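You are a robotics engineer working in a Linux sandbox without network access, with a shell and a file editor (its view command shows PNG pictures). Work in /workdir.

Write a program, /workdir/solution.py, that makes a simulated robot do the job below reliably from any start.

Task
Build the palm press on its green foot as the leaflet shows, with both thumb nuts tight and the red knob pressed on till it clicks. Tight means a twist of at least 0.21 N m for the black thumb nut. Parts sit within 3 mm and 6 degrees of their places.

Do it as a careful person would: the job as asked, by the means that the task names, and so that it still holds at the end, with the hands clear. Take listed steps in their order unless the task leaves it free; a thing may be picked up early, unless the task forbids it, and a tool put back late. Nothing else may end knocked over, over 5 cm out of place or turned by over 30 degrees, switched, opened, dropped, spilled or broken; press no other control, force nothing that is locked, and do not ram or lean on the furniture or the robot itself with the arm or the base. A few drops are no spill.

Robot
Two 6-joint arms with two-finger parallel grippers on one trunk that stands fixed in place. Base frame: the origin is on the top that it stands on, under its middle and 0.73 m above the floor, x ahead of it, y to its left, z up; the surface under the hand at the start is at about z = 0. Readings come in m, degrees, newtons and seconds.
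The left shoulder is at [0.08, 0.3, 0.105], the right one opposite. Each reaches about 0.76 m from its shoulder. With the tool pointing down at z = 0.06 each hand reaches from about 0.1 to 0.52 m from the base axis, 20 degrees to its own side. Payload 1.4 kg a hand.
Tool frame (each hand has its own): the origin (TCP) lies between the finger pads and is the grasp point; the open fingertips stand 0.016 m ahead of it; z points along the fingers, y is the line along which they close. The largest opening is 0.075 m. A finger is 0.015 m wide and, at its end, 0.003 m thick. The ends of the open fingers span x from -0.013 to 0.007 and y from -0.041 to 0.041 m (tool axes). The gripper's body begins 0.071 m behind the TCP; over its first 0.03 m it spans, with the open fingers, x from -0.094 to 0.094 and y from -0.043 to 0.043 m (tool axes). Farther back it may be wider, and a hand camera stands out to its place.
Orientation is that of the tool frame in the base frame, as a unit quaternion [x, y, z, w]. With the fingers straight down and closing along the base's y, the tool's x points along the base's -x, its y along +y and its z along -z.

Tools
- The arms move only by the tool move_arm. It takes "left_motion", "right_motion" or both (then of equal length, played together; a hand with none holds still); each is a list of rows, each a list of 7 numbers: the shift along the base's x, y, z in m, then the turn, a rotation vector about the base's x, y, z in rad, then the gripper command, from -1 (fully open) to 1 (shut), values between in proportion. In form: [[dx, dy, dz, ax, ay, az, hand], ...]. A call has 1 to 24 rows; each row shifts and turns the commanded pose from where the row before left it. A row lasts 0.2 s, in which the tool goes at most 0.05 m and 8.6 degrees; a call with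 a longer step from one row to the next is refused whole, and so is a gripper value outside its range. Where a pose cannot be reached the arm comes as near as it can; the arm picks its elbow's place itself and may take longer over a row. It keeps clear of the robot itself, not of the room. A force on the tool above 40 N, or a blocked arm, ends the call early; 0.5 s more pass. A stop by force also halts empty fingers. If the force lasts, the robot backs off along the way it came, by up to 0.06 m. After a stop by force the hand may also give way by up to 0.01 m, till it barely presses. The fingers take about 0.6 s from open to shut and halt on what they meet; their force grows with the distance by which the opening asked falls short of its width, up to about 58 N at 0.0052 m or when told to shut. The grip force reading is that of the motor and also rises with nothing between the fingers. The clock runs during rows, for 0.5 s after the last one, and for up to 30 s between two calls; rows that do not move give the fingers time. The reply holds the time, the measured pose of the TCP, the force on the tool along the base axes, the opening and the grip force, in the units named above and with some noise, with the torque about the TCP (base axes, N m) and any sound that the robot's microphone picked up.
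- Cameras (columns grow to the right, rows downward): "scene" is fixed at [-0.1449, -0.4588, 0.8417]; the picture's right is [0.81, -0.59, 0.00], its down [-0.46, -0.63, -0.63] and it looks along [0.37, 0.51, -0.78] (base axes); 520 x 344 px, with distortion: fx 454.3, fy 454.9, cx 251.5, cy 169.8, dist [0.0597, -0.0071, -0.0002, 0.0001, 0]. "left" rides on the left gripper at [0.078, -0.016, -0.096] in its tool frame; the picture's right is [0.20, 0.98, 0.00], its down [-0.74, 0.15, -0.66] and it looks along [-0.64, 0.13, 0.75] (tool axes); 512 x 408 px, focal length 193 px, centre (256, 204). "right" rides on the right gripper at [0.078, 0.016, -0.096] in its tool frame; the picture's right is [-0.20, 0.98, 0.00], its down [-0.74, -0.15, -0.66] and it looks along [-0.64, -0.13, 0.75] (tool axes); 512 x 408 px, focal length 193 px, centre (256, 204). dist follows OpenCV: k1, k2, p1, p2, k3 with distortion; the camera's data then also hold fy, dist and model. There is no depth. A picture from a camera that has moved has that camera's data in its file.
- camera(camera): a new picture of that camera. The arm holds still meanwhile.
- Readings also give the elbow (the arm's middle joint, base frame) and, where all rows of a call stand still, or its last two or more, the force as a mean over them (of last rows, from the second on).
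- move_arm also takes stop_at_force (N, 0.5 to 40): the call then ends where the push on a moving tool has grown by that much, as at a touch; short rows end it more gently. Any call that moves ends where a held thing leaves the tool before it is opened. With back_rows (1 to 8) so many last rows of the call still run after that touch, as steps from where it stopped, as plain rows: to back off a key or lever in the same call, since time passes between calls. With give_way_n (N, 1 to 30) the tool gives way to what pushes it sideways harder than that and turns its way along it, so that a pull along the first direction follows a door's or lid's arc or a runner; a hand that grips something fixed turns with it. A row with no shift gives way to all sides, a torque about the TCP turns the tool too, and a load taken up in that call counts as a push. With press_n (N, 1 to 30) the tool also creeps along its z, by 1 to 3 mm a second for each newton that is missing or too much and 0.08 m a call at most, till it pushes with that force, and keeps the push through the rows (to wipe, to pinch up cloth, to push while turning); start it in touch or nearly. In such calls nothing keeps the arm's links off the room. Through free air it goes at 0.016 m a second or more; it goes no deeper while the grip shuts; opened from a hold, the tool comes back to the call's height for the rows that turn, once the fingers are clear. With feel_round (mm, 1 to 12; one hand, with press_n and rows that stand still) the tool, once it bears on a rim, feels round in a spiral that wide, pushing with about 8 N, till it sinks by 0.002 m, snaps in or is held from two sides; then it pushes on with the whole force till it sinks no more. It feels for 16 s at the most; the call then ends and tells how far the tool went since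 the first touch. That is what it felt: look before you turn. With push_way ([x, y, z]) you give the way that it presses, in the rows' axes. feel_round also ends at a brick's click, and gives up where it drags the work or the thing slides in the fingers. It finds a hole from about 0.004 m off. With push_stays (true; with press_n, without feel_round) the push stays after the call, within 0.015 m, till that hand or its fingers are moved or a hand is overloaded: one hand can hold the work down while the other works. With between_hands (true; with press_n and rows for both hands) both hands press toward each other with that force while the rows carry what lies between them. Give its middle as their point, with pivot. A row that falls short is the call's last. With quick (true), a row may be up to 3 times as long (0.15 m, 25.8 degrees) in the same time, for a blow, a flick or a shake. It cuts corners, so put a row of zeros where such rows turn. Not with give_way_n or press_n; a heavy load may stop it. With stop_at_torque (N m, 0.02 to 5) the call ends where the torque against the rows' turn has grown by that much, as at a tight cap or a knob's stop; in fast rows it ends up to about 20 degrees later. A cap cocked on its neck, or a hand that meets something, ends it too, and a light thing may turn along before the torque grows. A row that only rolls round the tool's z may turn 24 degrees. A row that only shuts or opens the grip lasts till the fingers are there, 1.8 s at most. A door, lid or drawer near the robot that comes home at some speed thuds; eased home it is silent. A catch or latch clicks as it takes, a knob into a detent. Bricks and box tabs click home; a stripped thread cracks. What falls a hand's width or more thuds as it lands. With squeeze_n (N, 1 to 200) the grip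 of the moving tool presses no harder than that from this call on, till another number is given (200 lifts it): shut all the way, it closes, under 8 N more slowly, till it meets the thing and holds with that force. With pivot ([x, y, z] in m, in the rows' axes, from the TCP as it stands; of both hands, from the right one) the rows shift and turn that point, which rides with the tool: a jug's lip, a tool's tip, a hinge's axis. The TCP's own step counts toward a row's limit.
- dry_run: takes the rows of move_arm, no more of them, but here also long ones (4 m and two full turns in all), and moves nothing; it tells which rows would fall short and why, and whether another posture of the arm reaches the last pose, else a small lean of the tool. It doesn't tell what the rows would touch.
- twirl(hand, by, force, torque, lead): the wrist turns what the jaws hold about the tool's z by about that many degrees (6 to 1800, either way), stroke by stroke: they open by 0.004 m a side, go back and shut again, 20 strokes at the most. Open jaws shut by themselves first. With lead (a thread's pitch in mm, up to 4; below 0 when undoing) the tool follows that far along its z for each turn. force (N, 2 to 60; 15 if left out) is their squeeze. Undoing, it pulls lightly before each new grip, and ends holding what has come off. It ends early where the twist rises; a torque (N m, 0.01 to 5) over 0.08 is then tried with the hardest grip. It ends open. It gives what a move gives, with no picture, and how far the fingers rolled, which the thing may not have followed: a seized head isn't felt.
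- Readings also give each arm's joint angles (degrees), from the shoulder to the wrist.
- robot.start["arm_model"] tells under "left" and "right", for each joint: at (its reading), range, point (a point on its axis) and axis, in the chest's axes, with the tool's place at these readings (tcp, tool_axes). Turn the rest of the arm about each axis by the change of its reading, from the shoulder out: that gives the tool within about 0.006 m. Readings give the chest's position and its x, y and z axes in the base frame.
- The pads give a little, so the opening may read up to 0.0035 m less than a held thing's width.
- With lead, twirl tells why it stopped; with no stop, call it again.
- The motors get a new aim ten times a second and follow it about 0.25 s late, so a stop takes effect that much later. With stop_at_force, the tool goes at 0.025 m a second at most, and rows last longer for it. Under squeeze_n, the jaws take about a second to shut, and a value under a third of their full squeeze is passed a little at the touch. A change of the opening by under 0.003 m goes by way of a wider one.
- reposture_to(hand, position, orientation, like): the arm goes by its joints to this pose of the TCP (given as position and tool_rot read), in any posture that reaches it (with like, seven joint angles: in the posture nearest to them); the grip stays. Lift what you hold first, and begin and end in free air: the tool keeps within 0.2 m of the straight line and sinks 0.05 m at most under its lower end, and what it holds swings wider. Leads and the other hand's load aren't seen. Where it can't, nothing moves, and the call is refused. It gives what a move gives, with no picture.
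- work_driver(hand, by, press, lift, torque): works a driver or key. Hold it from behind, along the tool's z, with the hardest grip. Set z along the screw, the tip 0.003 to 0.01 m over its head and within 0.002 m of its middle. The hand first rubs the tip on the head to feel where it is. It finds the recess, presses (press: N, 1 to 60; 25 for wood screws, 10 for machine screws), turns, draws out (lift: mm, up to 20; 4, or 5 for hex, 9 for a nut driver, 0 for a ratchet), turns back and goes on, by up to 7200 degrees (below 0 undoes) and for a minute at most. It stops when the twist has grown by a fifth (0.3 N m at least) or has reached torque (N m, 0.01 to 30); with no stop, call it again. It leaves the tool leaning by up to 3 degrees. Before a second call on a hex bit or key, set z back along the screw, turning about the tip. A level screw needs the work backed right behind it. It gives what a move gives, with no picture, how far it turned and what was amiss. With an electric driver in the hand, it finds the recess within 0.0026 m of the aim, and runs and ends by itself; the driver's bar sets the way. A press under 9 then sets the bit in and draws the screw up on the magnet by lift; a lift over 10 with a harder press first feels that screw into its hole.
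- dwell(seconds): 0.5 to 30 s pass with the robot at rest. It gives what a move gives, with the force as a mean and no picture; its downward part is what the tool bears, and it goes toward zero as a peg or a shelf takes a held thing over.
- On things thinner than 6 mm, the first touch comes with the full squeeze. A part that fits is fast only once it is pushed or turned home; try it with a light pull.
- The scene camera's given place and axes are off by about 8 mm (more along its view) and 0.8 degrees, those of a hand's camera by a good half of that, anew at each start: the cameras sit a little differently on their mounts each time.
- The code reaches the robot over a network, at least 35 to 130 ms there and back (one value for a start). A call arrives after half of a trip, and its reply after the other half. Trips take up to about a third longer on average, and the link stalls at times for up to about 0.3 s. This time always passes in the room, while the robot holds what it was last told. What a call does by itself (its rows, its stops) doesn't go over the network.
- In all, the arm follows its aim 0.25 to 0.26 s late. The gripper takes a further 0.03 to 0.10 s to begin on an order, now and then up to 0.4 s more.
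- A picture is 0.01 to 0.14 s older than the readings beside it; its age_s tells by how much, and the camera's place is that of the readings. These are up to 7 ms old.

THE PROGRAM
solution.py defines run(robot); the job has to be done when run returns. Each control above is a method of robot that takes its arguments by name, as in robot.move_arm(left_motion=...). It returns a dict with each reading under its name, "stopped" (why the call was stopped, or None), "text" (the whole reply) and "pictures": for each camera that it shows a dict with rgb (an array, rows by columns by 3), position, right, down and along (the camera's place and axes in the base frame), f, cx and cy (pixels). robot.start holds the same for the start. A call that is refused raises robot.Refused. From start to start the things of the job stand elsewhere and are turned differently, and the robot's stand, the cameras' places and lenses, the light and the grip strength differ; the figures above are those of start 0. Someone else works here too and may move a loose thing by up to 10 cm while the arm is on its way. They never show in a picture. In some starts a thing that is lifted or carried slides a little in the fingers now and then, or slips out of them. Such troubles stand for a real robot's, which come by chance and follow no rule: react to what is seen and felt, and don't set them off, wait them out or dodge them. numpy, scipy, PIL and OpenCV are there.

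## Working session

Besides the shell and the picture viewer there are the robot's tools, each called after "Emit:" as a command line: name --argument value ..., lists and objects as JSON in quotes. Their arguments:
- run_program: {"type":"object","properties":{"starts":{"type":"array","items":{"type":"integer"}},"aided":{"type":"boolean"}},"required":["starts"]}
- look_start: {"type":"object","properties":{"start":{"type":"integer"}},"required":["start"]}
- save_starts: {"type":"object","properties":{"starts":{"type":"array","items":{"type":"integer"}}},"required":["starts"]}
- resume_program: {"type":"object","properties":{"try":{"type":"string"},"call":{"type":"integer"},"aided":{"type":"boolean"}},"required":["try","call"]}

Start 0 reads:
clock: 0.0
left_position: [0.3981, 0.2942, 0.1166]
left_tool_rot: [-0.002, 1.0, -0.007, -0.005]
left_wrist_force: [0.2, 0.6, -0.8]
left_torque: [0.01, -0.01, 0.01]
left_gripper_width: 0.0749
left_finger_force: 0.0
left_joint angles: [0.5, 25.3, 0.0, 75.6, 79.7, 89.2, 0.7]
left_elbow: [0.1931, 0.299, 0.3439]
right_position: [0.398, -0.2956, 0.1223]
right_tool_rot: [0.003, 1.0, 0.004, -0.01]
right_wrist_force: [-0.2, 0.4, -0.1]
right_torque: [0.0, 0.0, 0.0]
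right_gripper_width: 0.0749
right_finger_force: 0.1
right_joint angles: [0.4, 25.9, 0.0, 73.6, 81.7, 89.5, 0.7]
right_elbow: [0.1949, -0.2989, 0.343]
chest position: [-0.0, 0.0001, 0.1048]
chest axes: [[1.0, 0.0, 0.0], [0.0, 1.0, 0.0], [0.0, 0.0, 1.0]]
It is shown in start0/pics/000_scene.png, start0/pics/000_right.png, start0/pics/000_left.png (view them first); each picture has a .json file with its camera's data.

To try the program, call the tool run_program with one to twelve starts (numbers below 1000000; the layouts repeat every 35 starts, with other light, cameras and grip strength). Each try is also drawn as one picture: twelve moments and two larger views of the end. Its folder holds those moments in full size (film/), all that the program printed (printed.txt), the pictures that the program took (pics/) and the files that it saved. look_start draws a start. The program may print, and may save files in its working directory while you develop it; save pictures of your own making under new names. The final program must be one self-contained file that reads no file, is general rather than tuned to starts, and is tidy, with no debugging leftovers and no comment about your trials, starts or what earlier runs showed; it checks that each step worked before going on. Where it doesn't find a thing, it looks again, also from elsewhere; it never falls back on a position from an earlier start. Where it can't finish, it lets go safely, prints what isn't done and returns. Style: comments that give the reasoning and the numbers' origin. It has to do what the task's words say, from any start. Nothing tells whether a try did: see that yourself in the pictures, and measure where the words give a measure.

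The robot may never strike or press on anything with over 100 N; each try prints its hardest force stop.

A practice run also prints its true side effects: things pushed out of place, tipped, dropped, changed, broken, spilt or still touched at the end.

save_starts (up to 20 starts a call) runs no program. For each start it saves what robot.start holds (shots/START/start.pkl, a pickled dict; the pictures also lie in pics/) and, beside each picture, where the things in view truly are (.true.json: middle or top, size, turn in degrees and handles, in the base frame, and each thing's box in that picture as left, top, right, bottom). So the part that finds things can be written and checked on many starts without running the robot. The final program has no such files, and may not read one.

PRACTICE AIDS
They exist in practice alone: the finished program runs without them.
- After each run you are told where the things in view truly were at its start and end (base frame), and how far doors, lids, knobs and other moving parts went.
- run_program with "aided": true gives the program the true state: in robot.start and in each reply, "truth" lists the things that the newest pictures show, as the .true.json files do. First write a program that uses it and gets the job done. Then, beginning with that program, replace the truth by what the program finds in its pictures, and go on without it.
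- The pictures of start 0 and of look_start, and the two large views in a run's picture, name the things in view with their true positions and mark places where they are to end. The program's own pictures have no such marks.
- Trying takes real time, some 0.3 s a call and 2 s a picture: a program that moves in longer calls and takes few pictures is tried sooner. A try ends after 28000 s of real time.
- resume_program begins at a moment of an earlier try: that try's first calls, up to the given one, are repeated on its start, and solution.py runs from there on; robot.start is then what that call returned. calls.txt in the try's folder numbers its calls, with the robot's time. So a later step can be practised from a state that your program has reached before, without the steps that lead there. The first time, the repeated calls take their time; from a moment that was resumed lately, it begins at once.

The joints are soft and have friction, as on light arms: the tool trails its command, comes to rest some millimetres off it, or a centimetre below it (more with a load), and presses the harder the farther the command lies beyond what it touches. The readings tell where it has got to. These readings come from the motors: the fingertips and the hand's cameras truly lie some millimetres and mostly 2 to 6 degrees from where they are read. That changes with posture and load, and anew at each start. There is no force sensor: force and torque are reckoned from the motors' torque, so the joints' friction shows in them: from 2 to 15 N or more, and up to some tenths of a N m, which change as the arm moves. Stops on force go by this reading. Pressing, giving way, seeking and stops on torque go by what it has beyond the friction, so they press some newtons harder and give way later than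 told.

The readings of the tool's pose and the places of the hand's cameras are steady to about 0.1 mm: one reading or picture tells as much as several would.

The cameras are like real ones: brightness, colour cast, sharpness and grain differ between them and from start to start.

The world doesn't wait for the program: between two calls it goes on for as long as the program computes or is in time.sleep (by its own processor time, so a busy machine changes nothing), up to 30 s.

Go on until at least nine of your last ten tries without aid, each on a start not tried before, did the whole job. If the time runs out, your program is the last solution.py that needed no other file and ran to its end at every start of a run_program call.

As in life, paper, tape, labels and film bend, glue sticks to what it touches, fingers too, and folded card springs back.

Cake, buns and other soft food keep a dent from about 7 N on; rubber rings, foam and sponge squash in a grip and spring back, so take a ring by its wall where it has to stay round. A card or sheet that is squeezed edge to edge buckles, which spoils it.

```bash
cd /workdir; ls -laR . | head -50; cat start0/pics/*.json; nproc; free -g
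```

```text
.:
total 16
drwxr-xr-x  4 agent agent 4096 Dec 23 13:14 .
drwxr-xr-x 22 root  root  4096 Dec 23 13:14 ..
drwxr-xr-x  2 agent agent 4096 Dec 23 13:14 pics
drwxr-xr-x  3 agent agent 4096 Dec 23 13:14 start0

./pics:
total 8
drwxr-xr-x 2 agent agent 4096 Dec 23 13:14 .
drwxr-xr-x 4 agent agent 4096 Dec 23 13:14 ..

./start0:
total 12
drwxr-xr-x 3 agent agent 4096 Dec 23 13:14 .
drwxr-xr-x 4 agent agent 4096 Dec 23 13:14 ..
drwxr-xr-x 2 agent agent 4096 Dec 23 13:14 pics

./start0/pics:
total 856
drwxr-xr-x 2 agent agent   4096 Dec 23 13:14 .
drwxr-xr-x 3 agent agent   4096 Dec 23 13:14 ..
-rw-r--r-- 1 agent agent    199 Jan  1  1970 000_left.json
-rw-r--r-- 1 agent agent 331272 Jan  1  1970 000_left.png
-rw-r--r-- 1 agent agent    198 Jan  1  1970 000_right.json
-rw-r--r-- 1 agent agent 253495 Jan  1  1970 000_right.png
-rw-r--r-- 1 agent agent    277 Jan  1  1970 000_scene.json
-rw-r--r-- 1 agent agent 269063 Jan  1  1970 000_scene.png
{"position": [0.3207, 0.2795, 0.2137], "right": [-0.2061, 0.9785, -0.0104], "down": [0.7449, 0.1638, 0.6467], "along": [0.6345, 0.1255, -0.7627], "f": 193.1, "cx": 256.0, "cy": 204.0, "age_s": 0.046}{"position": [0.3211, -0.2804, 0.22], "right": [0.2079, 0.9782, 0.0056], "down": [0.7503, -0.1632, 0.6406], "along": [0.6275, -0.1289, -0.7679], "f": 193.1, "cx": 256.0, "cy": 204.0, "age_s": 0.036}{"position": [-0.1449, -0.4588, 0.8417], "right": [0.808, -0.5892, 0.0], "down": [-0.4578, -0.6277, -0.6297], "along": [0.371, 0.5087, -0.7769], "f": 454.3, "cx": 251.5, "cy": 169.8, "fy": 454.9, "dist": [0.0597, -0.0071, -0.0002, 0.0001, 0], "model": "radial", "age_s": 0.102}2
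               total        used        free      shared  buff/cache   available
Mem:               3           0           3           0           0           3
Swap:              0           0           0
```

View /workdir/start0/pics/000_scene.png

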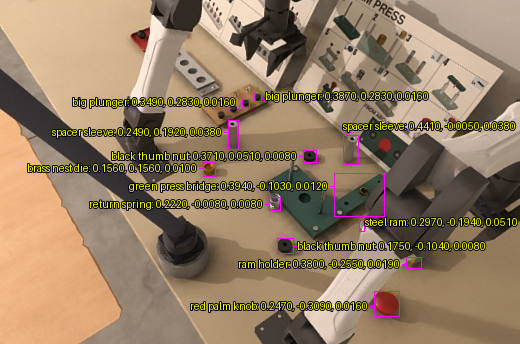

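View /workdir/start0/pics/000_right.png

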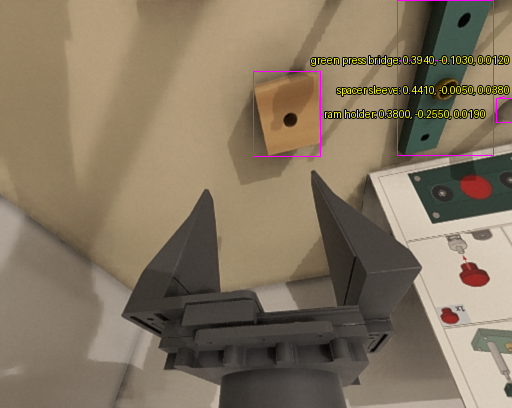

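View /workdir/start0/pics/000_left.png

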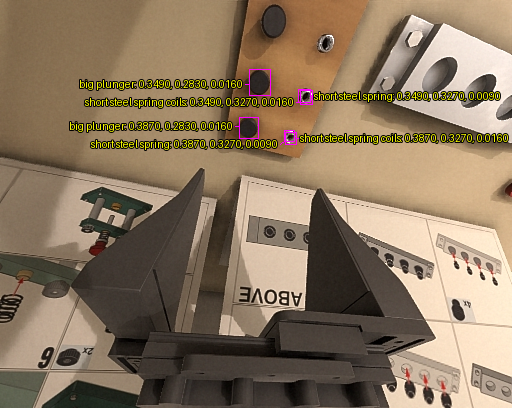

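Emit:
save_starts --starts '[0,1,2,3,4,5,6,7,8,9,10,11,12,13,14,15,16,17,18,19]'

```text
shots/0: start.pkl, pics/000_scene.true.json, pics/000_right.true.json, pics/000_left.true.json
shots/1: start.pkl, pics/000_scene.true.json, pics/000_right.true.json, pics/000_left.true.json
shots/2: start.pkl, pics/000_scene.true.json, pics/000_right.true.json, pics/000_left.true.json
shots/3: start.pkl, pics/000_scene.true.json, pics/000_right.true.json, pics/000_left.true.json
shots/4: start.pkl, pics/000_scene.true.json, pics/000_right.true.json, pics/000_left.true.json
shots/5: start.pkl, pics/000_scene.true.json, pics/000_right.true.json, pics/000_left.true.json
shots/6: start.pkl, pics/000_scene.true.json, pics/000_right.true.json, pics/000_left.true.json
shots/7: start.pkl, pics/000_scene.true.json, pics/000_right.true.json, pics/000_left.true.json
shots/8: start.pkl, pics/000_scene.true.json, pics/000_right.true.json, pics/000_left.true.json
shots/9: start.pkl, pics/000_scene.true.json, pics/000_right.true.json, pics/000_left.true.json
shots/10: start.pkl, pics/000_scene.true.json, pics/000_right.true.json, pics/000_left.true.json
shots/11: start.pkl, pics/000_scene.true.json, pics/000_right.true.json, pics/000_left.true.json
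shots/12: start.pkl, pics/000_scene.true.json, pics/000_right.true.json, pics/000_left.true.json
shots/13: start.pkl, pics/000_scene.true.json, pics/000_right.true.json, pics/000_left.true.json
shots/14: start.pkl, pics/000_scene.true.json, pics/000_right.true.json, pics/000_left.true.json
shots/15: start.pkl, pics/000_scene.true.json, pics/000_right.true.json, pics/000_left.true.json
shots/16: start.pkl, pics/000_scene.true.json, pics/000_right.true.json, pics/000_left.true.json
shots/17: start.pkl, pics/000_scene.true.json, pics/000_right.true.json, pics/000_left.true.json
shots/18: start.pkl, pics/000_scene.true.json, pics/000_right.true.json, pics/000_left.true.json
shots/19: start.pkl, pics/000_scene.true.json, pics/000_right.true.json, pics/000_left.true.json
```

Emit:
look_start --start 1

```text
clock: 0.0
left_position: [0.3969, 0.2946, 0.1144]
left_tool_rot: [-0.003, 1.0, -0.006, -0.007]
left_wrist_force: [-1.2, -0.1, 0.4]
left_torque: [-0.01, 0.01, 0.02]
left_gripper_width: 0.075
left_finger_force: 0.1
left_joint angles: [0.5, 25.2, 0.0, 76.3, 79.3, 89.3, 0.8]
left_elbow: [0.192, 0.299, 0.344]
right_position: [0.3984, -0.2953, 0.122]
right_tool_rot: [0.003, 1.0, 0.005, -0.01]
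right_wrist_force: [-0.6, 0.2, -0.1]
right_torque: [0.05, 0.0, -0.05]
right_gripper_width: 0.075
right_finger_force: 0.0
right_joint angles: [0.4, 25.9, 0.0, 73.5, 81.7, 89.5, 0.8]
right_elbow: [0.196, -0.299, 0.342]
chest position: [0.0001, 0.0, 0.105]
chest axes: [[1.0, 0.0, 0.0], [0.0, 1.0, 0.0], [0.0, 0.0, 1.0]]
pictures: runs/002_start1/pics/000_scene.png, runs/002_start1/pics/000_right.png, runs/002_start1/pics/000_left.png
```

```bash
cd /workdir; ls shots/0 shots/0/pics; cat shots/0/pics/000_scene.true.json; echo; python3 -c "
import pickle
d=pickle.load(open('shots/0/start.pkl','rb'))
for k,v in d.items():
    if k!='pictures': print(k,':',v)
for c,p in d['pictures'].items(): print(c,{k:(v if k!='rgb' else v.shape) for k,v in p.items()})
"; python3 --version; pip list 2>/dev/null
```

```text
shots/0:
pics
start.pkl

shots/0/pics:
000_left.json
000_left.png
000_left.true.json
000_right.json
000_right.png
000_right.true.json
000_scene.json
000_scene.png
000_scene.true.json
{"time_s": 0.0, "things": [{"name": "brass nest die", "centre": [0.156, 0.156, 0.01], "size": [0.026, 0.026, 0.02], "yaw": -42.0, "tilt": 0, "foot_top_z": [0.0, 0.02], "box": [203, 162, 215, 176]}, {"name": "spacer sleeve", "centre": [0.441, -0.005, 0.038], "size": [0.022, 0.022, 0.075], "yaw": -143.0, "tilt": 0, "foot_top_z": [0.0, 0.075], "box": [343, 135, 358, 164]}, {"name": "spacer sleeve", "centre": [0.249, 0.192, 0.038], "size": [0.022, 0.022, 0.075], "yaw": -174.0, "tilt": 0, "foot_top_z": [0.0, 0.075], "box": [228, 120, 238, 149]}, {"name": "green press bridge", "centre": [0.394, -0.103, 0.012], "size": [0.136, 0.036, 0.024], "yaw": 0.0, "tilt": 0, "foot_top_z": [0.0, 0.024], "box": [334, 173, 384, 216]}, {"name": "return spring", "centre": [0.222, -0.008, 0.008], "size": [0.024, 0.023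, 0.015], "yaw": 86.0, "tilt": 0, "foot_top_z": [0.0, 0.015], "box": [269, 197, 280, 210]}, {"name": "steel ram", "centre": [0.297, -0.194, 0.051], "size": [0.028, 0.028, 0.101], "yaw": -107.0, "tilt": 0, "foot_top_z": [0.0, 0.101], "box": [359, 219, 364, 231]}, {"name": "black thumb nut", "centre": [0.371, 0.051, 0.008], "size": [0.03, 0.03, 0.015], "yaw": -83.0, "tilt": 0, "foot_top_z": [0.0, 0.015], "box": [303, 150, 316, 162]}, {"name": "black thumb nut", "centre": [0.175, -0.104, 0.008], "size": [0.03, 0.03, 0.015], "yaw": 48.0, "tilt": 0, "foot_top_z": [0.0, 0.015], "box": [277, 238, 293, 253]}, {"name": "red palm knob", "centre": [0.247, -0.309, 0.016], "size": [0.042, 0.042, 0.032], "yaw": 94.0, "tilt": 0, "foot_top_z": [0.0, 0.032], "box": [374, 291, 399, 316]}, {"name": "big plunger", "centre": [0.387, 0.283, 0.016], "size": [0.018, 0.018, 0.019], "yaw": -60.0, "tilt": 0, "foot_top_z": [0.006, 0.025], "box": [254, 93, 261, 101]}, {"name": "short steel spring coils", "centre": [0.387, 0.327, 0.016], "moves": "slides", "axis": [0.0, 0.0, -1.0], "now": 0.0, "shut_open": [0.0, 0.007]}, {"name": "big plunger", "centre": [0.349, 0.283, 0.016], "size": [0.018, 0.018, 0.019], "yaw": -130.0, "tilt": 0, "foot_top_z": [0.006, 0.025], "box": [242, 99, 249, 107]}, {"name": "ram holder", "centre": [0.38, -0.255, 0.019], "size": [0.054, 0.06, 0.038], "yaw": -90.0, "tilt": 0, "foot_top_z": [0.0, 0.038], "box": [406, 257, 421, 268]}, {"name": "short steel spring", "centre": [0.387, 0.327, 0.009], "size": [0.01, 0.01, 0.007], "yaw": 90.0, "tilt": 0, "foot_top_z": [0.006, 0.013]}, {"name": "short steel spring coils", "centre": [0.349, 0.327, 0.016], "moves": "slides", "axis": [0.0, 0.0, -1.0], "now": 0.0, "shut_open": [0.0, 0.007]}, {"name": "short steel spring", "centre": [0.349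, 0.327, 0.009], "size": [0.01, 0.01, 0.007], "yaw": 90.0, "tilt": 0, "foot_top_z": [0.006, 0.013]}]}
stopped : None
text : clock: 0.0
left_position: [0.3981, 0.2942, 0.1166]
left_tool_rot: [-0.002, 1.0, -0.007, -0.005]
left_wrist_force: [0.2, 0.6, -0.8]
left_torque: [0.01, -0.01, 0.01]
left_gripper_width: 0.0749
left_finger_force: 0.0
left_joint angles: [0.5, 25.3, 0.0, 75.6, 79.7, 89.2, 0.7]
left_elbow: [0.1931, 0.299, 0.3439]
right_position: [0.398, -0.2956, 0.1223]
right_tool_rot: [0.003, 1.0, 0.004, -0.01]
right_wrist_force: [-0.2, 0.4, -0.1]
right_torque: [0.0, 0.0, 0.0]
right_gripper_width: 0.0749
right_finger_force: 0.1
right_joint angles: [0.4, 25.9, 0.0, 73.6, 81.7, 89.5, 0.7]
right_elbow: [0.1949, -0.2989, 0.343]
chest position: [-0.0, 0.0001, 0.1048]
chest axes: [[1.0, 0.0, 0.0], [0.0, 1.0, 0.0], [0.0, 0.0, 1.0]]
clock : 0.0
left_position : [0.3981, 0.2942, 0.1166]
left_tool_rot : [-0.002, 1.0, -0.007, -0.005]
left_wrist_force : [0.2, 0.6, -0.8]
left_torque : [0.01, -0.01, 0.01]
left_gripper_width : 0.0749
left_finger_force : 0.0
left_joint angles : [0.5, 25.3, 0.0, 75.6, 79.7, 89.2, 0.7]
left_elbow : [0.1931, 0.299, 0.3439]
right_position : [0.398, -0.2956, 0.1223]
right_tool_rot : [0.003, 1.0, 0.004, -0.01]
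right_wrist_force : [-0.2, 0.4, -0.1]
right_torque : [0.0, 0.0, 0.0]
right_gripper_width : 0.0749
right_finger_force : 0.1
right_joint angles : [0.4, 25.9, 0.0, 73.6, 81.7, 89.5, 0.7]
right_elbow : [0.1949, -0.2989, 0.343]
chest position : [-0.0, 0.0001, 0.1048]
chest axes : [[1.0, 0.0, 0.0], [0.0, 1.0, 0.0], [0.0, 0.0, 1.0]]
arm_model : {'left': {'at': [0.51, 25.3, 0.0, 75.57, 79.75, 89.21, 0.71], 'range': [[-148.0, 173.0], [-88.0, 118.0], [0.0, 0.0], [2.0, 175.0], [-88.0, 88.0], [2.0, 178.0], [-118.0, 118.0]], 'point': [[0.06, 0.3, -0.0409], [0.08, 0.2998, 0.0], [0.08, 0.2998, 0.0], [0.1928, 0.2988, 0.2387], [0.4447, 0.2966, 0.2514], [0.4834, 0.2963, 0.177], [0.4436, 0.2961, 0.1421]], 'axis': [[0.0, 0.0, -1.0], [0.0089, 1.0, 0.0], [0.0, 0.0, 0.0], [0.0089, 1.0, 0.0], [0.0089, 1.0, 0.0], [0.9999, -0.0089, -0.0108], [0.0109, 0.0137, 0.9998]], 'slides': [False, False, False, False, False, False, False], 'tcp': [0.3981, 0.2942, 0.0116], 'tool_axes': [[-0.9999, -0.0035, 0.011], [-0.0036, 0.9999, -0.0136], [-0.0109, -0.0137, -0.9998]]}, 'right': {'at': [0.41, 25.85, 0.0, 73.61, 81.66, 89.47, 0.66], 'range': [[-148.0, 173.0], [-88.0, 118.0], [0.0, 0.0], [2.0, 175.0], [-88.0, 88.0], [2.0, 178.0], [-118.0, 118.0]], 'point': [[0.06, -0.3, -0.0409], [0.08, -0.2998, 0.0], [0.08, -0.2998, 0.0], [0.1951, -0.299, 0.2376], [0.4466, -0.2972, 0.2565], [0.4847, -0.2969, 0.1818], [0.4445, -0.2969, 0.1472]], 'axis': [[0.0, 0.0, 1.0], [-0.0072, 1.0, 0.0], [0.0, 0.0, 0.0], [-0.0072, 1.0, 0.0], [-0.0072, 1.0, 0.0], [-0.9998, -0.0072, 0.0197], [-0.0197, 0.0091, -0.9998]], 'slides': [False, False, False, False, False, False, False], 'tcp': [0.3979, -0.2955, 0.0171], 'tool_axes': [[-0.9998, 0.0044, 0.0198], [0.0046, 0.9999, 0.0091], [-0.0197, 0.0091, -0.9998]]}}
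scene {'position': array([-0.1449, -0.4588,  0.8417]), 'right': array([ 0.808 , -0.5892,  0.    ]), 'down': array([-0.4578, -0.6277, -0.6297]), 'along': array([ 0.371 ,  0.5087, -0.7769]), 'f': 454.3, 'cx': 251.5, 'cy': 169.8, 'fy': 454.9, 'dist': array([ 0.0597, -0.0071, -0.0002,  0.0001,  0.    ]), 'model': 'radial', 'age_s': 0.102, 'rgb': (344, 520, 3)}
right {'position': array([ 0.3211, -0.2804,  0.22  ]), 'right': array([0.2079, 0.9782, 0.0056]), 'down': array([ 0.7503, -0.1632,  0.6406]), 'along': array([ 0.6275, -0.1289, -0.7679]), 'f': 193.1, 'cx': 256.0, 'cy': 204.0, 'age_s': 0.036, 'rgb': (408, 512, 3)}
left {'position': array([0.3207, 0.2795, 0.2137]), 'right': array([-0.2061,  0.9785, -0.0104]), 'down': array([0.7449, 0.1638, 0.6467]), 'along': array([ 0.6345,  0.1255, -0.7627]), 'f': 193.1, 'cx': 256.0, 'cy': 204.0, 'age_s': 0.046, 'rgb': (408, 512, 3)}
Python 3.13.15
```

View /workdir/runs/002_start1/pics/000_scene.png

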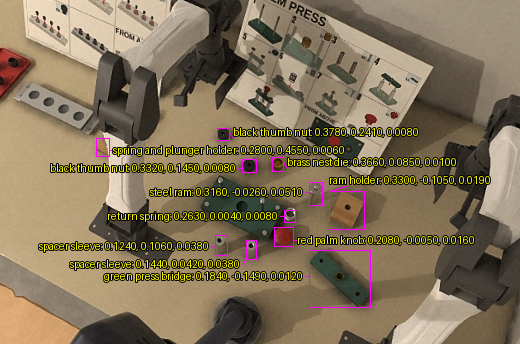

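```bash
cd /workdir; mkdir -p tmp; cat > mont.py <<'E'
import sys,cv2,numpy as np
def mont(files,out,cols=3,scale=1.0,labels=None):
    ims=[cv2.imread(f) if isinstance(f,str) else f for f in files]
    ims=[cv2.resize(i,None,fx=scale,fy=scale,interpolation=cv2.INTER_CUBIC if scale>1 else cv2.INTER_AREA) for i in ims]
    h=max(i.shape[0] for i in ims);w=max(i.shape[1] for i in ims)
    rows=(len(ims)+cols-1)//cols
    M=np.zeros((rows*h,cols*w,3),np.uint8)
    for k,i in enumerate(ims):
        M[k//cols*h:k//cols*h+i.shape[0],k%cols*w:k%cols*w+i.shape[1]]=i
        t=labels[k] if labels else (files[k][-34:] if isinstance(files[k],str) else str(k))
        cv2.putText(M,t,(k%cols*w+3,k//cols*h+12),0,0.4,(0,255,255),1)
    cv2.imwrite(out,M)
if __name__=='__main__':
    mont(sys.argv[4:],sys.argv[1],int(sys.argv[2]),float(sys.argv[3]))
E
python3 mont.py tmp/m1.png 3 1.2 shots/{0,1,2,3,4,5,6,7,8}/pics/000_scene.png; python3 mont.py tmp/m2.png 3 1.2 shots/{9,10,11,12,13,14,15,16,17}/pics/000_scene.png; python3 -c "
import cv2,scipy,numpy;print(cv2.__version__,scipy.__version__,numpy.__version__)
import importlib
for m in ['torch','sklearn','numba','matplotlib','skimage','mujoco','jax']:
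    try: importlib.import_module(m);print(m,'ok')
    except Exception as e: print(m,'no')
"; which gcc g++ cc clang
```

```text
4.12.0 1.16.1 2.3.5
torch no
sklearn no
numba no
matplotlib no
skimage no
mujoco ok
jax nowhich: no gcc in (/usr/local/sbin:/usr/local/bin:/usr/sbin:/usr/bin:/sbin:/bin)
which: no g++ in (/usr/local/sbin:/usr/local/bin:/usr/sbin:/usr/bin:/sbin:/bin)
which: no cc in (/usr/local/sbin:/usr/local/bin:/usr/sbin:/usr/bin:/sbin:/bin)
which: no clang in (/usr/local/sbin:/usr/local/bin:/usr/sbin:/usr/bin:/sbin:/bin)
```

View /workdir/tmp/m1.png

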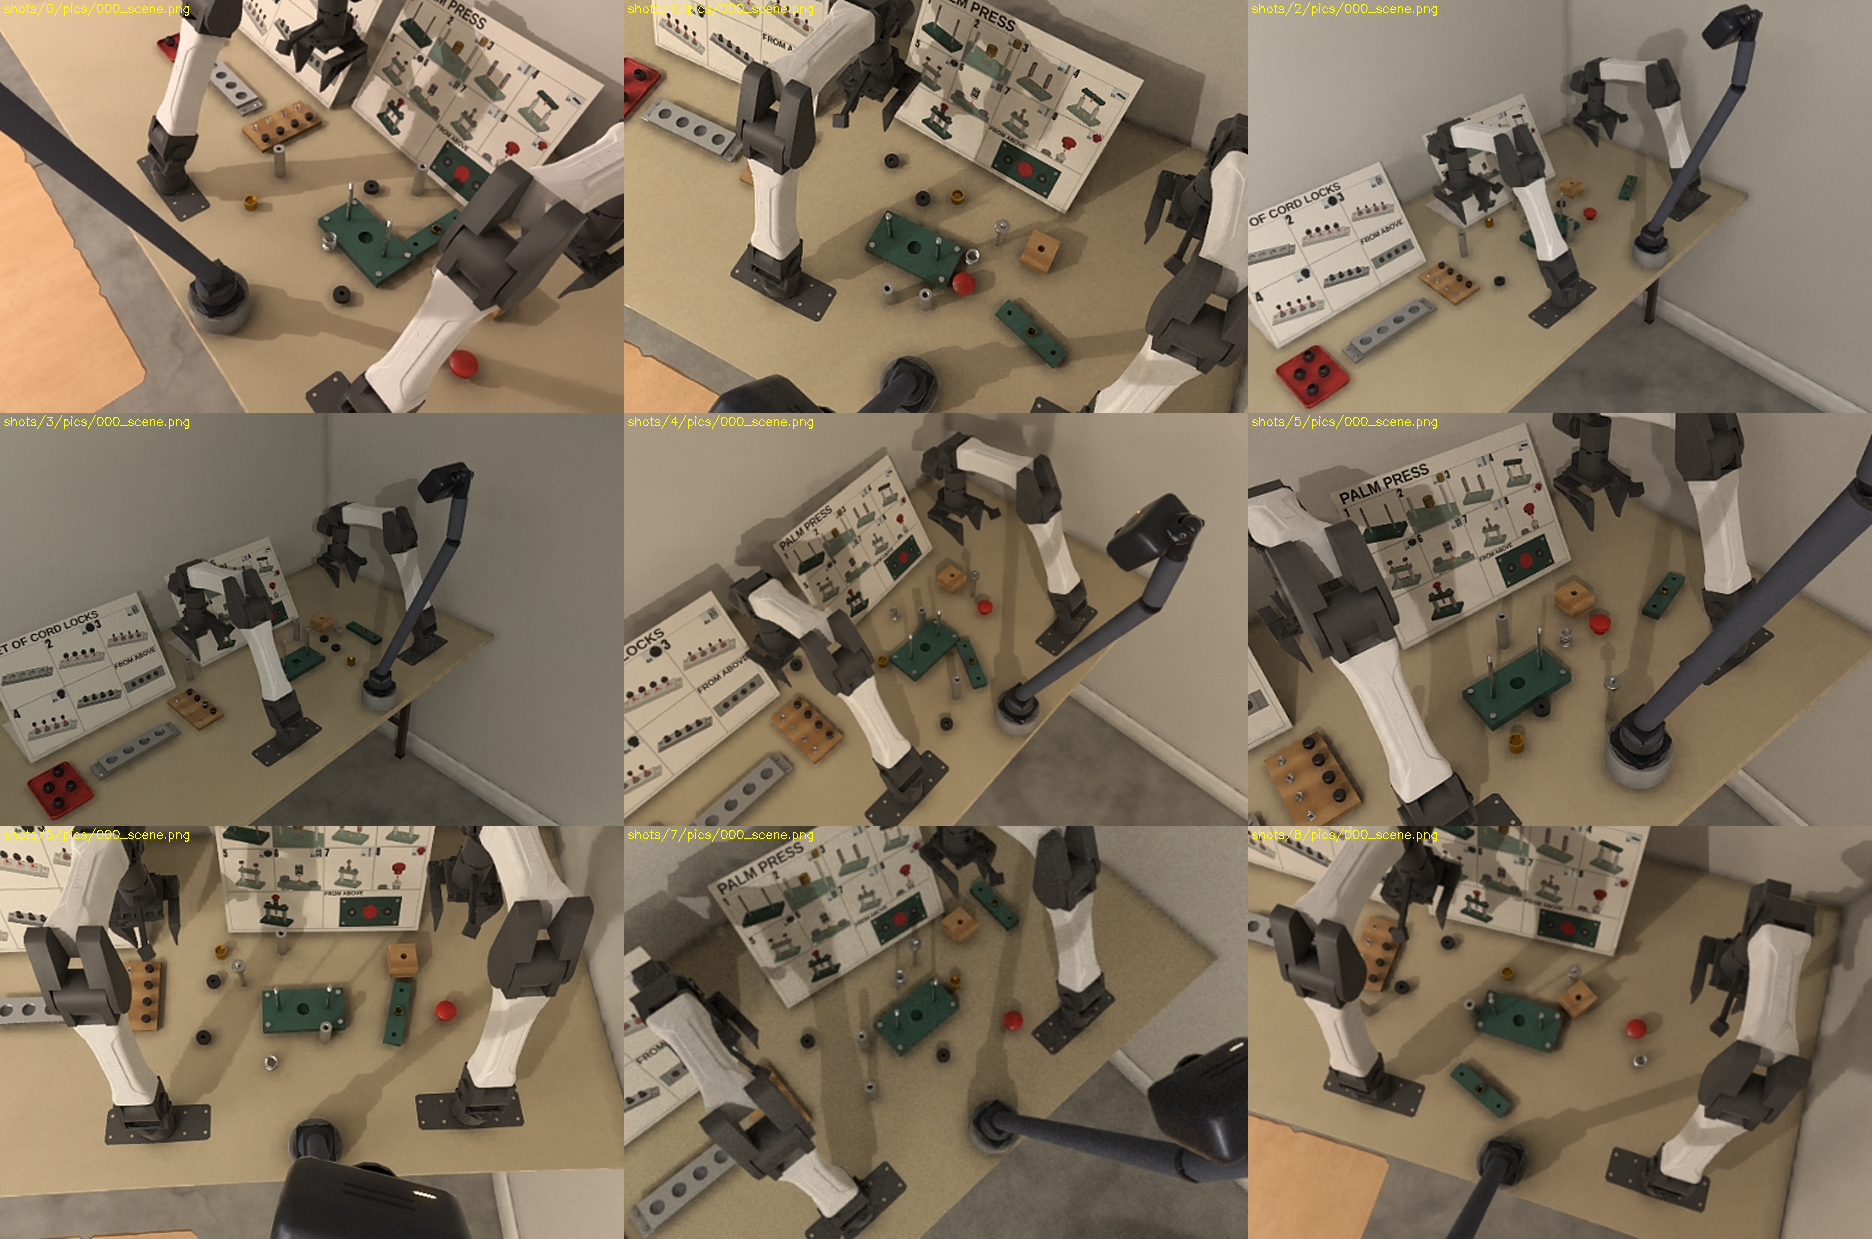

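Emit:
save_starts --starts '[20,21,22,23,24,25,26,27,28,29,30,31,32,33,34,35,36,37,38,39]'

```text
shots/20: start.pkl, pics/000_scene.true.json, pics/000_right.true.json, pics/000_left.true.json
shots/21: start.pkl, pics/000_scene.true.json, pics/000_right.true.json, pics/000_left.true.json
shots/22: start.pkl, pics/000_scene.true.json, pics/000_right.true.json, pics/000_left.true.json
shots/23: start.pkl, pics/000_scene.true.json, pics/000_right.true.json, pics/000_left.true.json
shots/24: start.pkl, pics/000_scene.true.json, pics/000_right.true.json, pics/000_left.true.json
shots/25: start.pkl, pics/000_scene.true.json, pics/000_right.true.json, pics/000_left.true.json
shots/26: start.pkl, pics/000_scene.true.json, pics/000_right.true.json, pics/000_left.true.json
shots/27: start.pkl, pics/000_scene.true.json, pics/000_right.true.json, pics/000_left.true.json
shots/28: start.pkl, pics/000_scene.true.json, pics/000_right.true.json, pics/000_left.true.json
shots/29: start.pkl, pics/000_scene.true.json, pics/000_right.true.json, pics/000_left.true.json
shots/30: start.pkl, pics/000_scene.true.json, pics/000_right.true.json, pics/000_left.true.json
shots/31: start.pkl, pics/000_scene.true.json, pics/000_right.true.json, pics/000_left.true.json
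shots/32: start.pkl, pics/000_scene.true.json, pics/000_right.true.json, pics/000_left.true.json
shots/33: start.pkl, pics/000_scene.true.json, pics/000_right.true.json, pics/000_left.true.json
shots/34: start.pkl, pics/000_scene.true.json, pics/000_right.true.json, pics/000_left.true.json
shots/35: start.pkl, pics/000_scene.true.json, pics/000_right.true.json, pics/000_left.true.json
shots/36: start.pkl, pics/000_scene.true.json, pics/000_right.true.json, pics/000_left.true.json
shots/37: start.pkl, pics/000_scene.true.json, pics/000_right.true.json, pics/000_left.true.json
shots/38: start.pkl, pics/000_scene.true.json, pics/000_right.true.json, pics/000_left.true.json
shots/39: start.pkl, pics/000_scene.true.json, pics/000_right.true.json, pics/000_left.true.json
```

```bash
cd /workdir; cat > lay.py <<'E'
import json,glob,numpy as np,collections
allt=collections.defaultdict(list)
for s in range(40):
    th={}
    for c in ['scene','left','right']:
        for t in json.load(open(f'shots/{s}/pics/000_{c}.true.json'))['things']:
            th[(t['name'],tuple(t.get('centre',[])))]=t
    for t in th.values(): allt[t['name']].append((s,t))
for n,l in allt.items():
    c=np.array([t['centre'] for s,t in l if 'centre' in t])
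    print(n,len(l),c.min(0),c.max(0),l[0][1].get('size'), set(t.get('tilt') for s,t in l), set(tuple(t.get('size',[])) for s,t in l))
    print('    ',l[0][1])
E
python3 lay.py
```

```text
brass nest die 40 [ 0.137 -0.358  0.01 ] [0.489 0.376 0.01 ] [0.026, 0.026, 0.02] {0} {(0.026, 0.026, 0.02)}
     {'name': 'brass nest die', 'centre': [0.156, 0.156, 0.01], 'size': [0.026, 0.026, 0.02], 'yaw': -42.0, 'tilt': 0, 'foot_top_z': [0.0, 0.02]}
spacer sleeve 78 [ 0.096 -0.308  0.038] [0.456 0.387 0.038] [0.022, 0.022, 0.075] {0} {(0.022, 0.022, 0.075)}
     {'name': 'spacer sleeve', 'centre': [0.441, -0.005, 0.038], 'size': [0.022, 0.022, 0.075], 'yaw': -143.0, 'tilt': 0, 'foot_top_z': [0.0, 0.075], 'box': [496, 98, 512, 122]}
green press bridge 40 [ 0.069 -0.461  0.012] [0.4   0.251 0.012] [0.136, 0.036, 0.024] {0} {(0.136, 0.036, 0.024)}
     {'name': 'green press bridge', 'centre': [0.394, -0.103, 0.012], 'size': [0.136, 0.036, 0.024], 'yaw': 0.0, 'tilt': 0, 'foot_top_z': [0.0, 0.024], 'box': [397, 0, 493, 155]}
return spring 31 [ 0.107 -0.313  0.008] [0.425 0.282 0.008] [0.024, 0.023, 0.015] {0} {(0.024, 0.023, 0.015)}
     {'name': 'return spring', 'centre': [0.222, -0.008, 0.008], 'size': [0.024, 0.023, 0.015], 'yaw': 86.0, 'tilt': 0, 'foot_top_z': [0.0, 0.015]}
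steel ram 39 [ 0.088 -0.447  0.051] [0.451 0.197 0.051] [0.028, 0.028, 0.101] {0} {(0.028, 0.028, 0.101)}
     {'name': 'steel ram', 'centre': [0.297, -0.194, 0.051], 'size': [0.028, 0.028, 0.101], 'yaw': -107.0, 'tilt': 0, 'foot_top_z': [0.0, 0.101]}
black thumb nut 77 [ 0.072 -0.266  0.008] [0.481 0.382 0.008] [0.03, 0.03, 0.015] {0} {(0.03, 0.03, 0.015)}
     {'name': 'black thumb nut', 'centre': [0.371, 0.051, 0.008], 'size': [0.03, 0.03, 0.015], 'yaw': -83.0, 'tilt': 0, 'foot_top_z': [0.0, 0.015]}
red palm knob 38 [ 0.024 -0.349  0.016] [0.431 0.123 0.016] [0.042, 0.042, 0.032] {0} {(0.042, 0.042, 0.032)}
     {'name': 'red palm knob', 'centre': [0.247, -0.309, 0.016], 'size': [0.042, 0.042, 0.032], 'yaw': 94.0, 'tilt': 0, 'foot_top_z': [0.0, 0.032]}
big plunger 114 [0.261 0.033 0.016] [0.387 0.483 0.016] [0.018, 0.018, 0.019] {0} {(0.018, 0.018, 0.019)}
     {'name': 'big plunger', 'centre': [0.387, 0.283, 0.016], 'size': [0.018, 0.018, 0.019], 'yaw': -60.0, 'tilt': 0, 'foot_top_z': [0.006, 0.025]}
short steel spring coils 72 [0.299 0.077 0.016] [0.387 0.527 0.016] None {None} {()}
     {'name': 'short steel spring coils', 'centre': [0.387, 0.327, 0.016], 'moves': 'slides', 'axis': [0.0, 0.0, -1.0], 'now': 0.0, 'shut_open': [0.0, 0.007]}
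ram holder 29 [ 0.33  -0.505  0.019] [ 0.38  -0.055  0.019] [0.054, 0.06, 0.038] {0} {(0.054, 0.06, 0.038)}
     {'name': 'ram holder', 'centre': [0.38, -0.255, 0.019], 'size': [0.054, 0.06, 0.038], 'yaw': -90.0, 'tilt': 0, 'foot_top_z': [0.0, 0.038], 'box': [253, 71, 320, 156]}
short steel spring 41 [0.299 0.077 0.009] [0.387 0.527 0.009] [0.01, 0.01, 0.007] {0} {(0.01, 0.01, 0.007)}
     {'name': 'short steel spring', 'centre': [0.387, 0.327, 0.009], 'size': [0.01, 0.01, 0.007], 'yaw': 90.0, 'tilt': 0, 'foot_top_z': [0.006, 0.013]}
spring and plunger holder 28 [0.28  0.055 0.006] [0.33  0.505 0.006] [0.084, 0.156, 0.011] {0} {(0.084, 0.156, 0.011)}
     {'name': 'spring and plunger holder', 'centre': [0.28, 0.455, 0.006], 'size': [0.084, 0.156, 0.011], 'yaw': -90.0, 'tilt': 0, 'foot_top_z': [0.0, 0.011]}
return spring coils 8 [ 0.261 -0.313  0.023] [0.425 0.282 0.023] None {None} {()}
     {'name': 'return spring coils', 'centre': [0.378, 0.112, 0.023], 'moves': 'slides', 'axis': [0.0, 0.0, -1.0], 'now': 0.0, 'shut_open': [0.0, 0.014]}
set of cord locks leaflet 2 [0.497 0.251 0.133] [0.544 0.7   0.133] [0.42, 0.193, 0.265] {0} {(0.42, 0.193, 0.265)}
     {'name': 'set of cord locks leaflet', 'centre': [0.497, 0.251, 0.133], 'size': [0.42, 0.193, 0.265], 'yaw': -91.0, 'tilt': 0, 'foot_top_z': [0.0, 0.265]}
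palm press leaflet 2 [ 0.528 -0.236  0.133] [0.59  0.215 0.133] [0.42, 0.193, 0.265] {0} {(0.42, 0.193, 0.265)}
     {'name': 'palm press leaflet', 'centre': [0.528, -0.236, 0.133], 'size': [0.42, 0.193, 0.265], 'yaw': -81.0, 'tilt': 0, 'foot_top_z': [0.0, 0.265], 'box': [148, 101, 512, 408]}
red barrel tray 1 [0.265 0.445 0.006] [0.265 0.445 0.006] [0.1, 0.15, 0.011] {0} {(0.1, 0.15, 0.011)}
     {'name': 'red barrel tray', 'centre': [0.265, 0.445, 0.006], 'size': [0.1, 0.15, 0.011], 'yaw': -90.0, 'tilt': 0, 'foot_top_z': [0.0, 0.011]}
```

```bash
cd /workdir; python3 -c "
import cv2
i=cv2.imread('shots/1/pics/000_scene.png')[0:190,210:440]
cv2.imwrite('tmp/a.png',cv2.resize(i,None,fx=5,fy=5,interpolation=cv2.INTER_CUBIC))"
```

```text
(no output)
```

View /workdir/tmp/a.png

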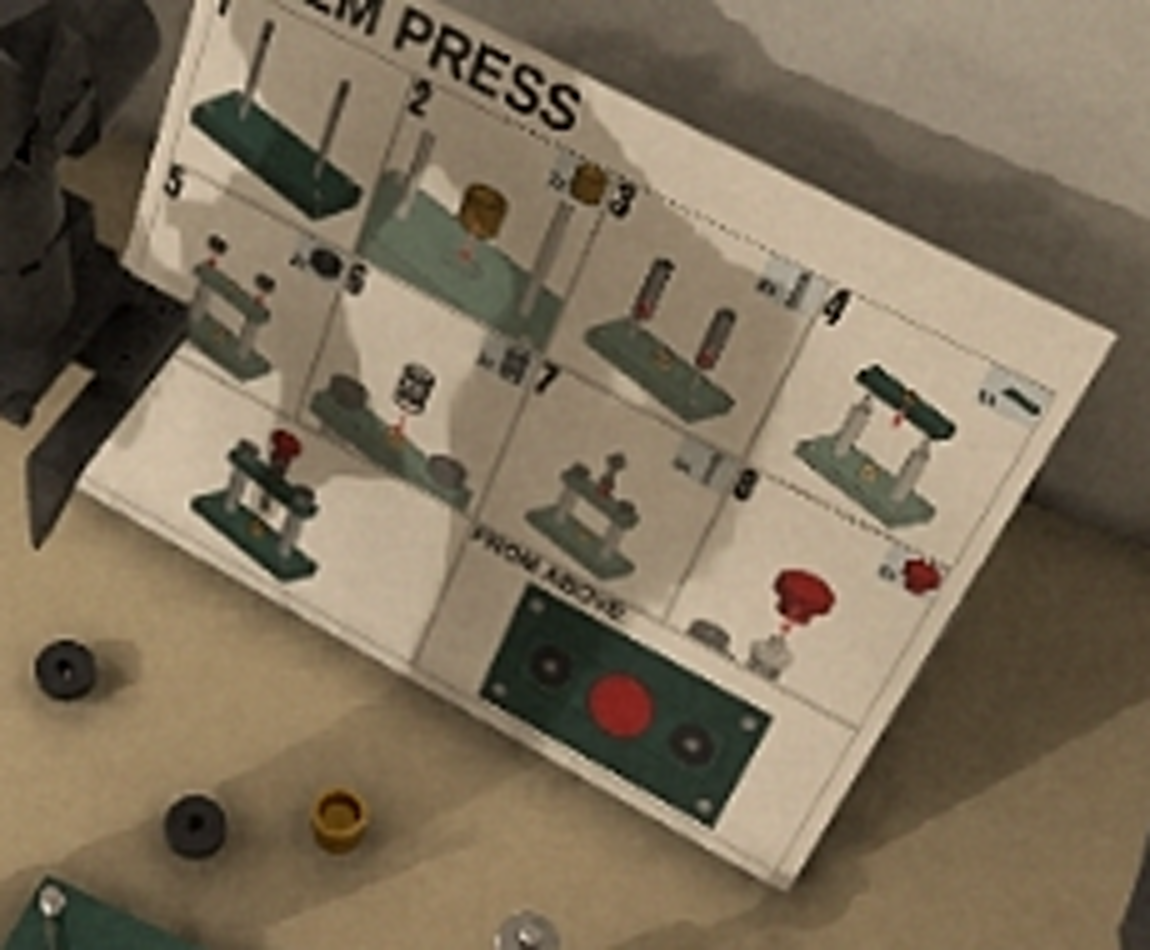

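```bash
cd /workdir; cat > kin.py <<'E'
import numpy as np, pickle
from scipy.spatial.transform import Rotation as Rot
class Kin:
    def __init__(s,m,chest):
        k=[0,1,3,4,5,6]
        s.at=np.radians(np.array(m['at'])[k]); s.rng=np.radians(np.array(m['range'])[k])
        s.pt=np.array(m['point'])[k]+chest; s.ax=np.array(m['axis'])[k]; s.ax/=np.linalg.norm(s.ax,axis=1)[:,None]
        s.p0=np.array(m['tcp'])+chest; s.R0=Rot.from_matrix(np.array(m['tool_axes']).T).as_matrix()
        s.K=[np.array([[0,-a[2],a[1]],[a[2],0,-a[0]],[-a[1],a[0],0]]) for a in s.ax]
    def fk(s,q,full=False):
        R=np.eye(3);t=np.zeros(3);P=[];A=[]
        for i in range(6):
            P.append(R@s.pt[i]+t);A.append(R@s.ax[i])
            d=q[i]-s.at[i];K=s.K[i]
            Ri=np.eye(3)+np.sin(d)*K+(1-np.cos(d))*K@K
            t=t+R@(s.pt[i]-Ri@s.pt[i]);R=R@Ri
        p=R@s.p0+t
        if full: return p,R@s.R0,np.array(P),np.array(A)
        return p,R@s.R0
    def ik(s,p,R,q=None,it=40,clip=True):
        q=s.at.copy() if q is None else q.copy()
        for _ in range(it):
            pp,RR,P,A=s.fk(q,True)
            e=np.r_[p-pp,0.2*Rot.from_matrix(R@RR.T).as_rotvec()]
            if np.linalg.norm(e)<1e-5:break
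            J=np.vstack([np.cross(A,pp-P).T,0.2*A.T])
            dq=np.linalg.solve(J.T@J+1e-5*np.eye(6),J.T@e)
            dq*=min(1,0.4/np.abs(dq).max())
            q+=dq
            if clip:q=np.clip(q,s.rng[:,0],s.rng[:,1])
        return q,np.linalg.norm(e)
if __name__=='__main__':
    d=pickle.load(open('shots/0/start.pkl','rb'))
    k=Kin(d['arm_model']['left'],np.array(d['chest position']))
    D=np.diag([-1.,1,-1])
    for tilt in [0,15,30,45,60]:
        print('tilt',tilt)
        R=Rot.from_euler('y',-tilt,degrees=True).as_matrix()@D
        for z in [0.01,0.05,0.1,0.13,0.16,0.19,0.22,0.25,0.3]:
            row=''
            for r in [0.1,0.15,0.2,0.25,0.3,0.35,0.4,0.45,0.5,0.55,0.6]:
                q,e=k.ik(np.array([0.06+r,0.3,z]),R)
                row+=' %4.0f/%3.0f/%3.0f'%tuple(np.degrees(q[1:4])) if e<1e-3 else '      --     '
            print(z,row)
E
python3 kin.py
cat > lay2.py <<'E'
import json,numpy as np,cv2,pickle
from mont import mont
ims=[]
for s in range(35):
    d=pickle.load(open(f'shots/{s}/start.pkl','rb'))['pictures']['scene']
    # top view
    S=400
    ys,xs=np.meshgrid(0.6-np.arange(int(1.2*S))/S,0.6-np.arange(int(0.65*S))/S)
    P=np.stack([xs,ys,0*xs+0.005],-1)-d['position']
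    x=P@d['right']/(P@d['along']);y=P@d['down']/(P@d['along'])
    k=d.get('dist',np.zeros(5));r=x*x+y*y;g=1+k[0]*r+k[1]*r*r
    im=cv2.remap(d['rgb'][...,::-1],(x*g*d['f']+d['cx']).astype('f4'),(y*g*d['f']+d['cy']).astype('f4'),1).copy()
    for c in ['scene','left','right']:
        for t in json.load(open(f'shots/{s}/pics/000_{c}.true.json'))['things']:
            n={'brass nest die':'D','spacer sleeve':'S','green press bridge':'B','return spring':'Sp','steel ram':'R','black thumb nut':'N','red palm knob':'K','ram holder':'H'}.get(t['name'])
            if n:
                u=(int((0.6-t['centre'][1])*S),int((0.6-t['centre'][0])*S))
                cv2.circle(im,u,2,(255,255,0),-1);cv2.putText(im,n,(u[0]+4,u[1]),0,0.4,(255,255,0),1)
    ims.append(im)
mont(ims[:20],'tmp/l1.png',4,1.0,[str(i) for i in range(20)])
mont(ims[20:],'tmp/l2.png',4,1.0,[str(i) for i in range(20,35)])
E
python3 lay2.py
```

```text
tilt 0
0.01   -25/150/ 54  -11/142/ 50    0/131/ 48   11/120/ 49   21/107/ 53   31/ 92/ 57   42/ 73/ 65   57/ 46/ 77      --           --           --     
0.05   -28/143/ 65  -15/135/ 60   -3/125/ 58    7/114/ 59   18/101/ 61   29/ 86/ 66   41/ 66/ 73   59/ 33/ 88      --           --           --     
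0.1   -29/132/ 77  -17/125/ 72   -6/116/ 70    5/105/ 70   16/ 92/ 72   27/ 76/ 77   41/ 54/ 85      --           --           --           --     
0.13   -29/125/ 84  -17/118/ 79   -6/109/ 77    5/ 98/ 77   16/ 85/ 79   28/ 68/ 84      --           --           --           --           --     
0.16       --       -16/111/ 86   -6/102/ 84    5/ 91/ 84   17/ 77/ 86      --           --           --           --           --           --     
0.19       --           --           --           --           --           --           --           --           --           --           --     
0.22       --           --           --           --           --           --           --           --           --           --           --     
0.25       --           --           --           --           --           --           --           --           --           --           --     
0.3       --           --           --           --           --           --           --           --           --           --           --     
tilt 15
0.01   -46/158/ 53  -29/152/ 42  -15/144/ 36   -3/134/ 34    8/123/ 35   18/110/ 37   28/ 96/ 42   39/ 78/ 48   52/ 55/ 58      --           --     
0.05   -47/149/ 63  -32/144/ 53  -19/136/ 47   -7/127/ 44    4/117/ 44   15/104/ 46   25/ 90/ 50   37/ 72/ 56   53/ 45/ 68      --           --     
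0.1   -45/137/ 73  -32/133/ 65  -20/126/ 59   -9/118/ 56    2/107/ 56   13/ 95/ 57   24/ 80/ 61   37/ 60/ 68      --           --           --     
0.13   -43/129/ 79  -32/125/ 71  -20/119/ 66   -9/111/ 63    2/101/ 62   13/ 88/ 64   25/ 73/ 68   39/ 50/ 76      --           --           --     
0.16   -41/121/ 84  -30/118/ 77  -19/112/ 73   -9/104/ 70    2/ 94/ 69   13/ 81/ 71   26/ 64/ 75   44/ 35/ 86      --           --           --     
0.19       --       -28/109/ 83  -18/104/ 79   -7/ 96/ 77    4/ 85/ 76   15/ 72/ 78   29/ 52/ 84      --           --           --           --     
0.22       --           --       -15/ 95/ 86   -5/ 86/ 84    6/ 75/ 84   18/ 60/ 87      --           --           --           --           --     
0.25       --           --           --           --           --           --           --           --           --           --           --     
0.3       --           --           --           --           --           --           --           --           --           --           --     
tilt 30
0.01   -71/163/ 57  -50/162/ 38  -31/156/ 25  -17/148/ 18   -4/138/ 16    7/127/ 16   16/115/ 18   26/101/ 23   37/ 85/ 29   49/ 64/ 37   73/ 17/ 60
0.05   -67/154/ 63  -51/153/ 48  -35/148/ 37  -21/141/ 30   -9/132/ 26    3/122/ 26   13/110/ 27   23/ 96/ 31   34/ 79/ 37   48/ 56/ 46      --     
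0.1   -62/142/ 70  -49/141/ 58  -36/137/ 49  -23/131/ 42  -11/123/ 39   -0/113/ 37   10/101/ 38   21/ 87/ 42   34/ 69/ 47   50/ 41/ 59      --     
0.13   -59/135/ 74  -47/133/ 64  -35/130/ 55  -23/124/ 49  -12/116/ 46   -1/107/ 44   10/ 95/ 45   21/ 80/ 48   34/ 61/ 55   57/ 20/ 73      --     
0.16   -55/127/ 78  -44/126/ 69  -33/122/ 61  -22/117/ 56  -12/109/ 52   -1/100/ 51   10/ 88/ 52   22/ 72/ 55   36/ 51/ 63      --           --     
0.19   -51/118/ 83  -42/117/ 74  -31/114/ 67  -21/109/ 62  -10/101/ 59    0/ 92/ 58   11/ 79/ 59   24/ 63/ 63   41/ 35/ 74      --           --     
0.22   -47/110/ 87  -38/109/ 79  -29/106/ 73  -19/100/ 68   -9/ 93/ 66    2/ 83/ 65   14/ 70/ 67   27/ 50/ 72      --           --           --     
0.25       --       -34/100/ 85  -26/ 96/ 79  -16/ 91/ 75   -6/ 83/ 73    5/ 73/ 73   17/ 57/ 75   35/ 29/ 86      --           --           --     
0.3       --           --           --        -9/ 72/ 87    1/ 63/ 86   13/ 49/ 88      --           --           --           --           --     
tilt 45
0.01       --       -77/170/ 42  -50/168/ 17  -29/162/  2  -13/154/ -5   -1/144/ -7    9/132/ -7   19/120/ -4   28/106/  1   38/ 90/  7   49/ 71/ 16
0.05       --       -73/161/ 47  -53/160/ 28  -35/155/ 15  -20/147/  7   -7/138/  4    4/128/  4   14/116/  5   24/102/  9   34/ 86/ 15   46/ 65/ 23
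0.1   -80/147/ 68  -67/149/ 53  -52/148/ 39  -37/144/ 28  -24/138/ 21  -12/130/ 17   -0/120/ 16   10/108/ 17   21/ 94/ 20   32/ 78/ 25   46/ 55/ 34
0.13   -75/140/ 70  -64/142/ 57  -51/141/ 45  -37/137/ 35  -25/132/ 28  -13/124/ 24   -2/114/ 23    9/103/ 23   20/ 89/ 26   32/ 72/ 32   47/ 46/ 42
0.16   -70/133/ 73  -60/134/ 61  -48/133/ 50  -37/130/ 41  -25/125/ 35  -13/117/ 31   -2/108/ 30    8/ 96/ 30   20/ 82/ 33   32/ 64/ 39   51/ 31/ 52
0.19   -65/125/ 75  -56/126/ 65  -46/126/ 55  -35/123/ 47  -24/117/ 41  -13/110/ 38   -2/101/ 36    9/ 89/ 37   20/ 75/ 40   34/ 54/ 47      --     
0.22   -60/117/ 79  -52/118/ 69  -43/117/ 60  -33/115/ 53  -22/110/ 48  -12/102/ 45   -1/ 93/ 43   10/ 81/ 44   22/ 65/ 48   38/ 40/ 57      --     
0.25   -55/108/ 82  -48/110/ 73  -39/109/ 66  -30/106/ 59  -20/101/ 54  -10/ 94/ 51    1/ 84/ 50   12/ 71/ 52   25/ 53/ 57      --           --     
0.3       --       -40/ 93/ 82  -32/ 93/ 75  -24/ 90/ 69  -15/ 85/ 65   -5/ 77/ 63    6/ 66/ 63   19/ 49/ 67      --           --           --     
tilt 60
0.01       --           --           --           --       -16/169/-33   -2/158/-36    8/147/-35   17/135/-32   25/123/-28   34/109/-22   43/ 93/-15
0.05       --           --       -75/171/ 25  -49/169/ -0  -27/162/-15  -12/154/-22   -0/143/-23   10/132/-22   19/120/-19   29/106/-14   38/ 90/ -8
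0.1       --       -88/157/ 51  -71/159/ 32  -52/158/ 14  -35/153/  2  -20/146/ -6   -7/137/ -9    4/126/-10   14/114/ -8   24/100/ -4   35/ 84/  2
0.13       --       -82/150/ 52  -68/152/ 36  -52/151/ 21  -36/147/ 10  -22/140/  2  -10/132/ -1    1/121/ -2   12/109/ -1   22/ 96/  2   33/ 79/  8
0.16   -86/139/ 68  -77/143/ 53  -64/145/ 39  -51/144/ 27  -37/140/ 17  -24/134/ 10  -12/126/  6   -1/116/  5   10/104/  6   21/ 91/  9   32/ 73/ 14
0.19   -80/132/ 69  -72/136/ 56  -61/138/ 43  -49/137/ 32  -36/133/ 23  -24/127/ 17  -13/120/ 13   -2/110/ 12    9/ 98/ 12   20/ 84/ 15   33/ 66/ 21
0.22   -75/125/ 70  -67/128/ 59  -57/130/ 47  -46/129/ 37  -35/126/ 29  -24/120/ 23  -13/113/ 20   -2/103/ 18    9/ 92/ 19   21/ 77/ 22   34/ 57/ 29
0.25   -69/117/ 72  -62/120/ 62  -53/122/ 52  -44/121/ 43  -33/118/ 35  -23/113/ 30  -12/105/ 27   -1/ 96/ 25   10/ 84/ 26   22/ 68/ 30   37/ 45/ 38
0.3   -60/103/ 77  -54/106/ 68  -46/107/ 59  -38/107/ 51  -29/104/ 45  -19/ 98/ 41   -9/ 91/ 38    2/ 81/ 37   13/ 68/ 39   27/ 48/ 44      --     
```

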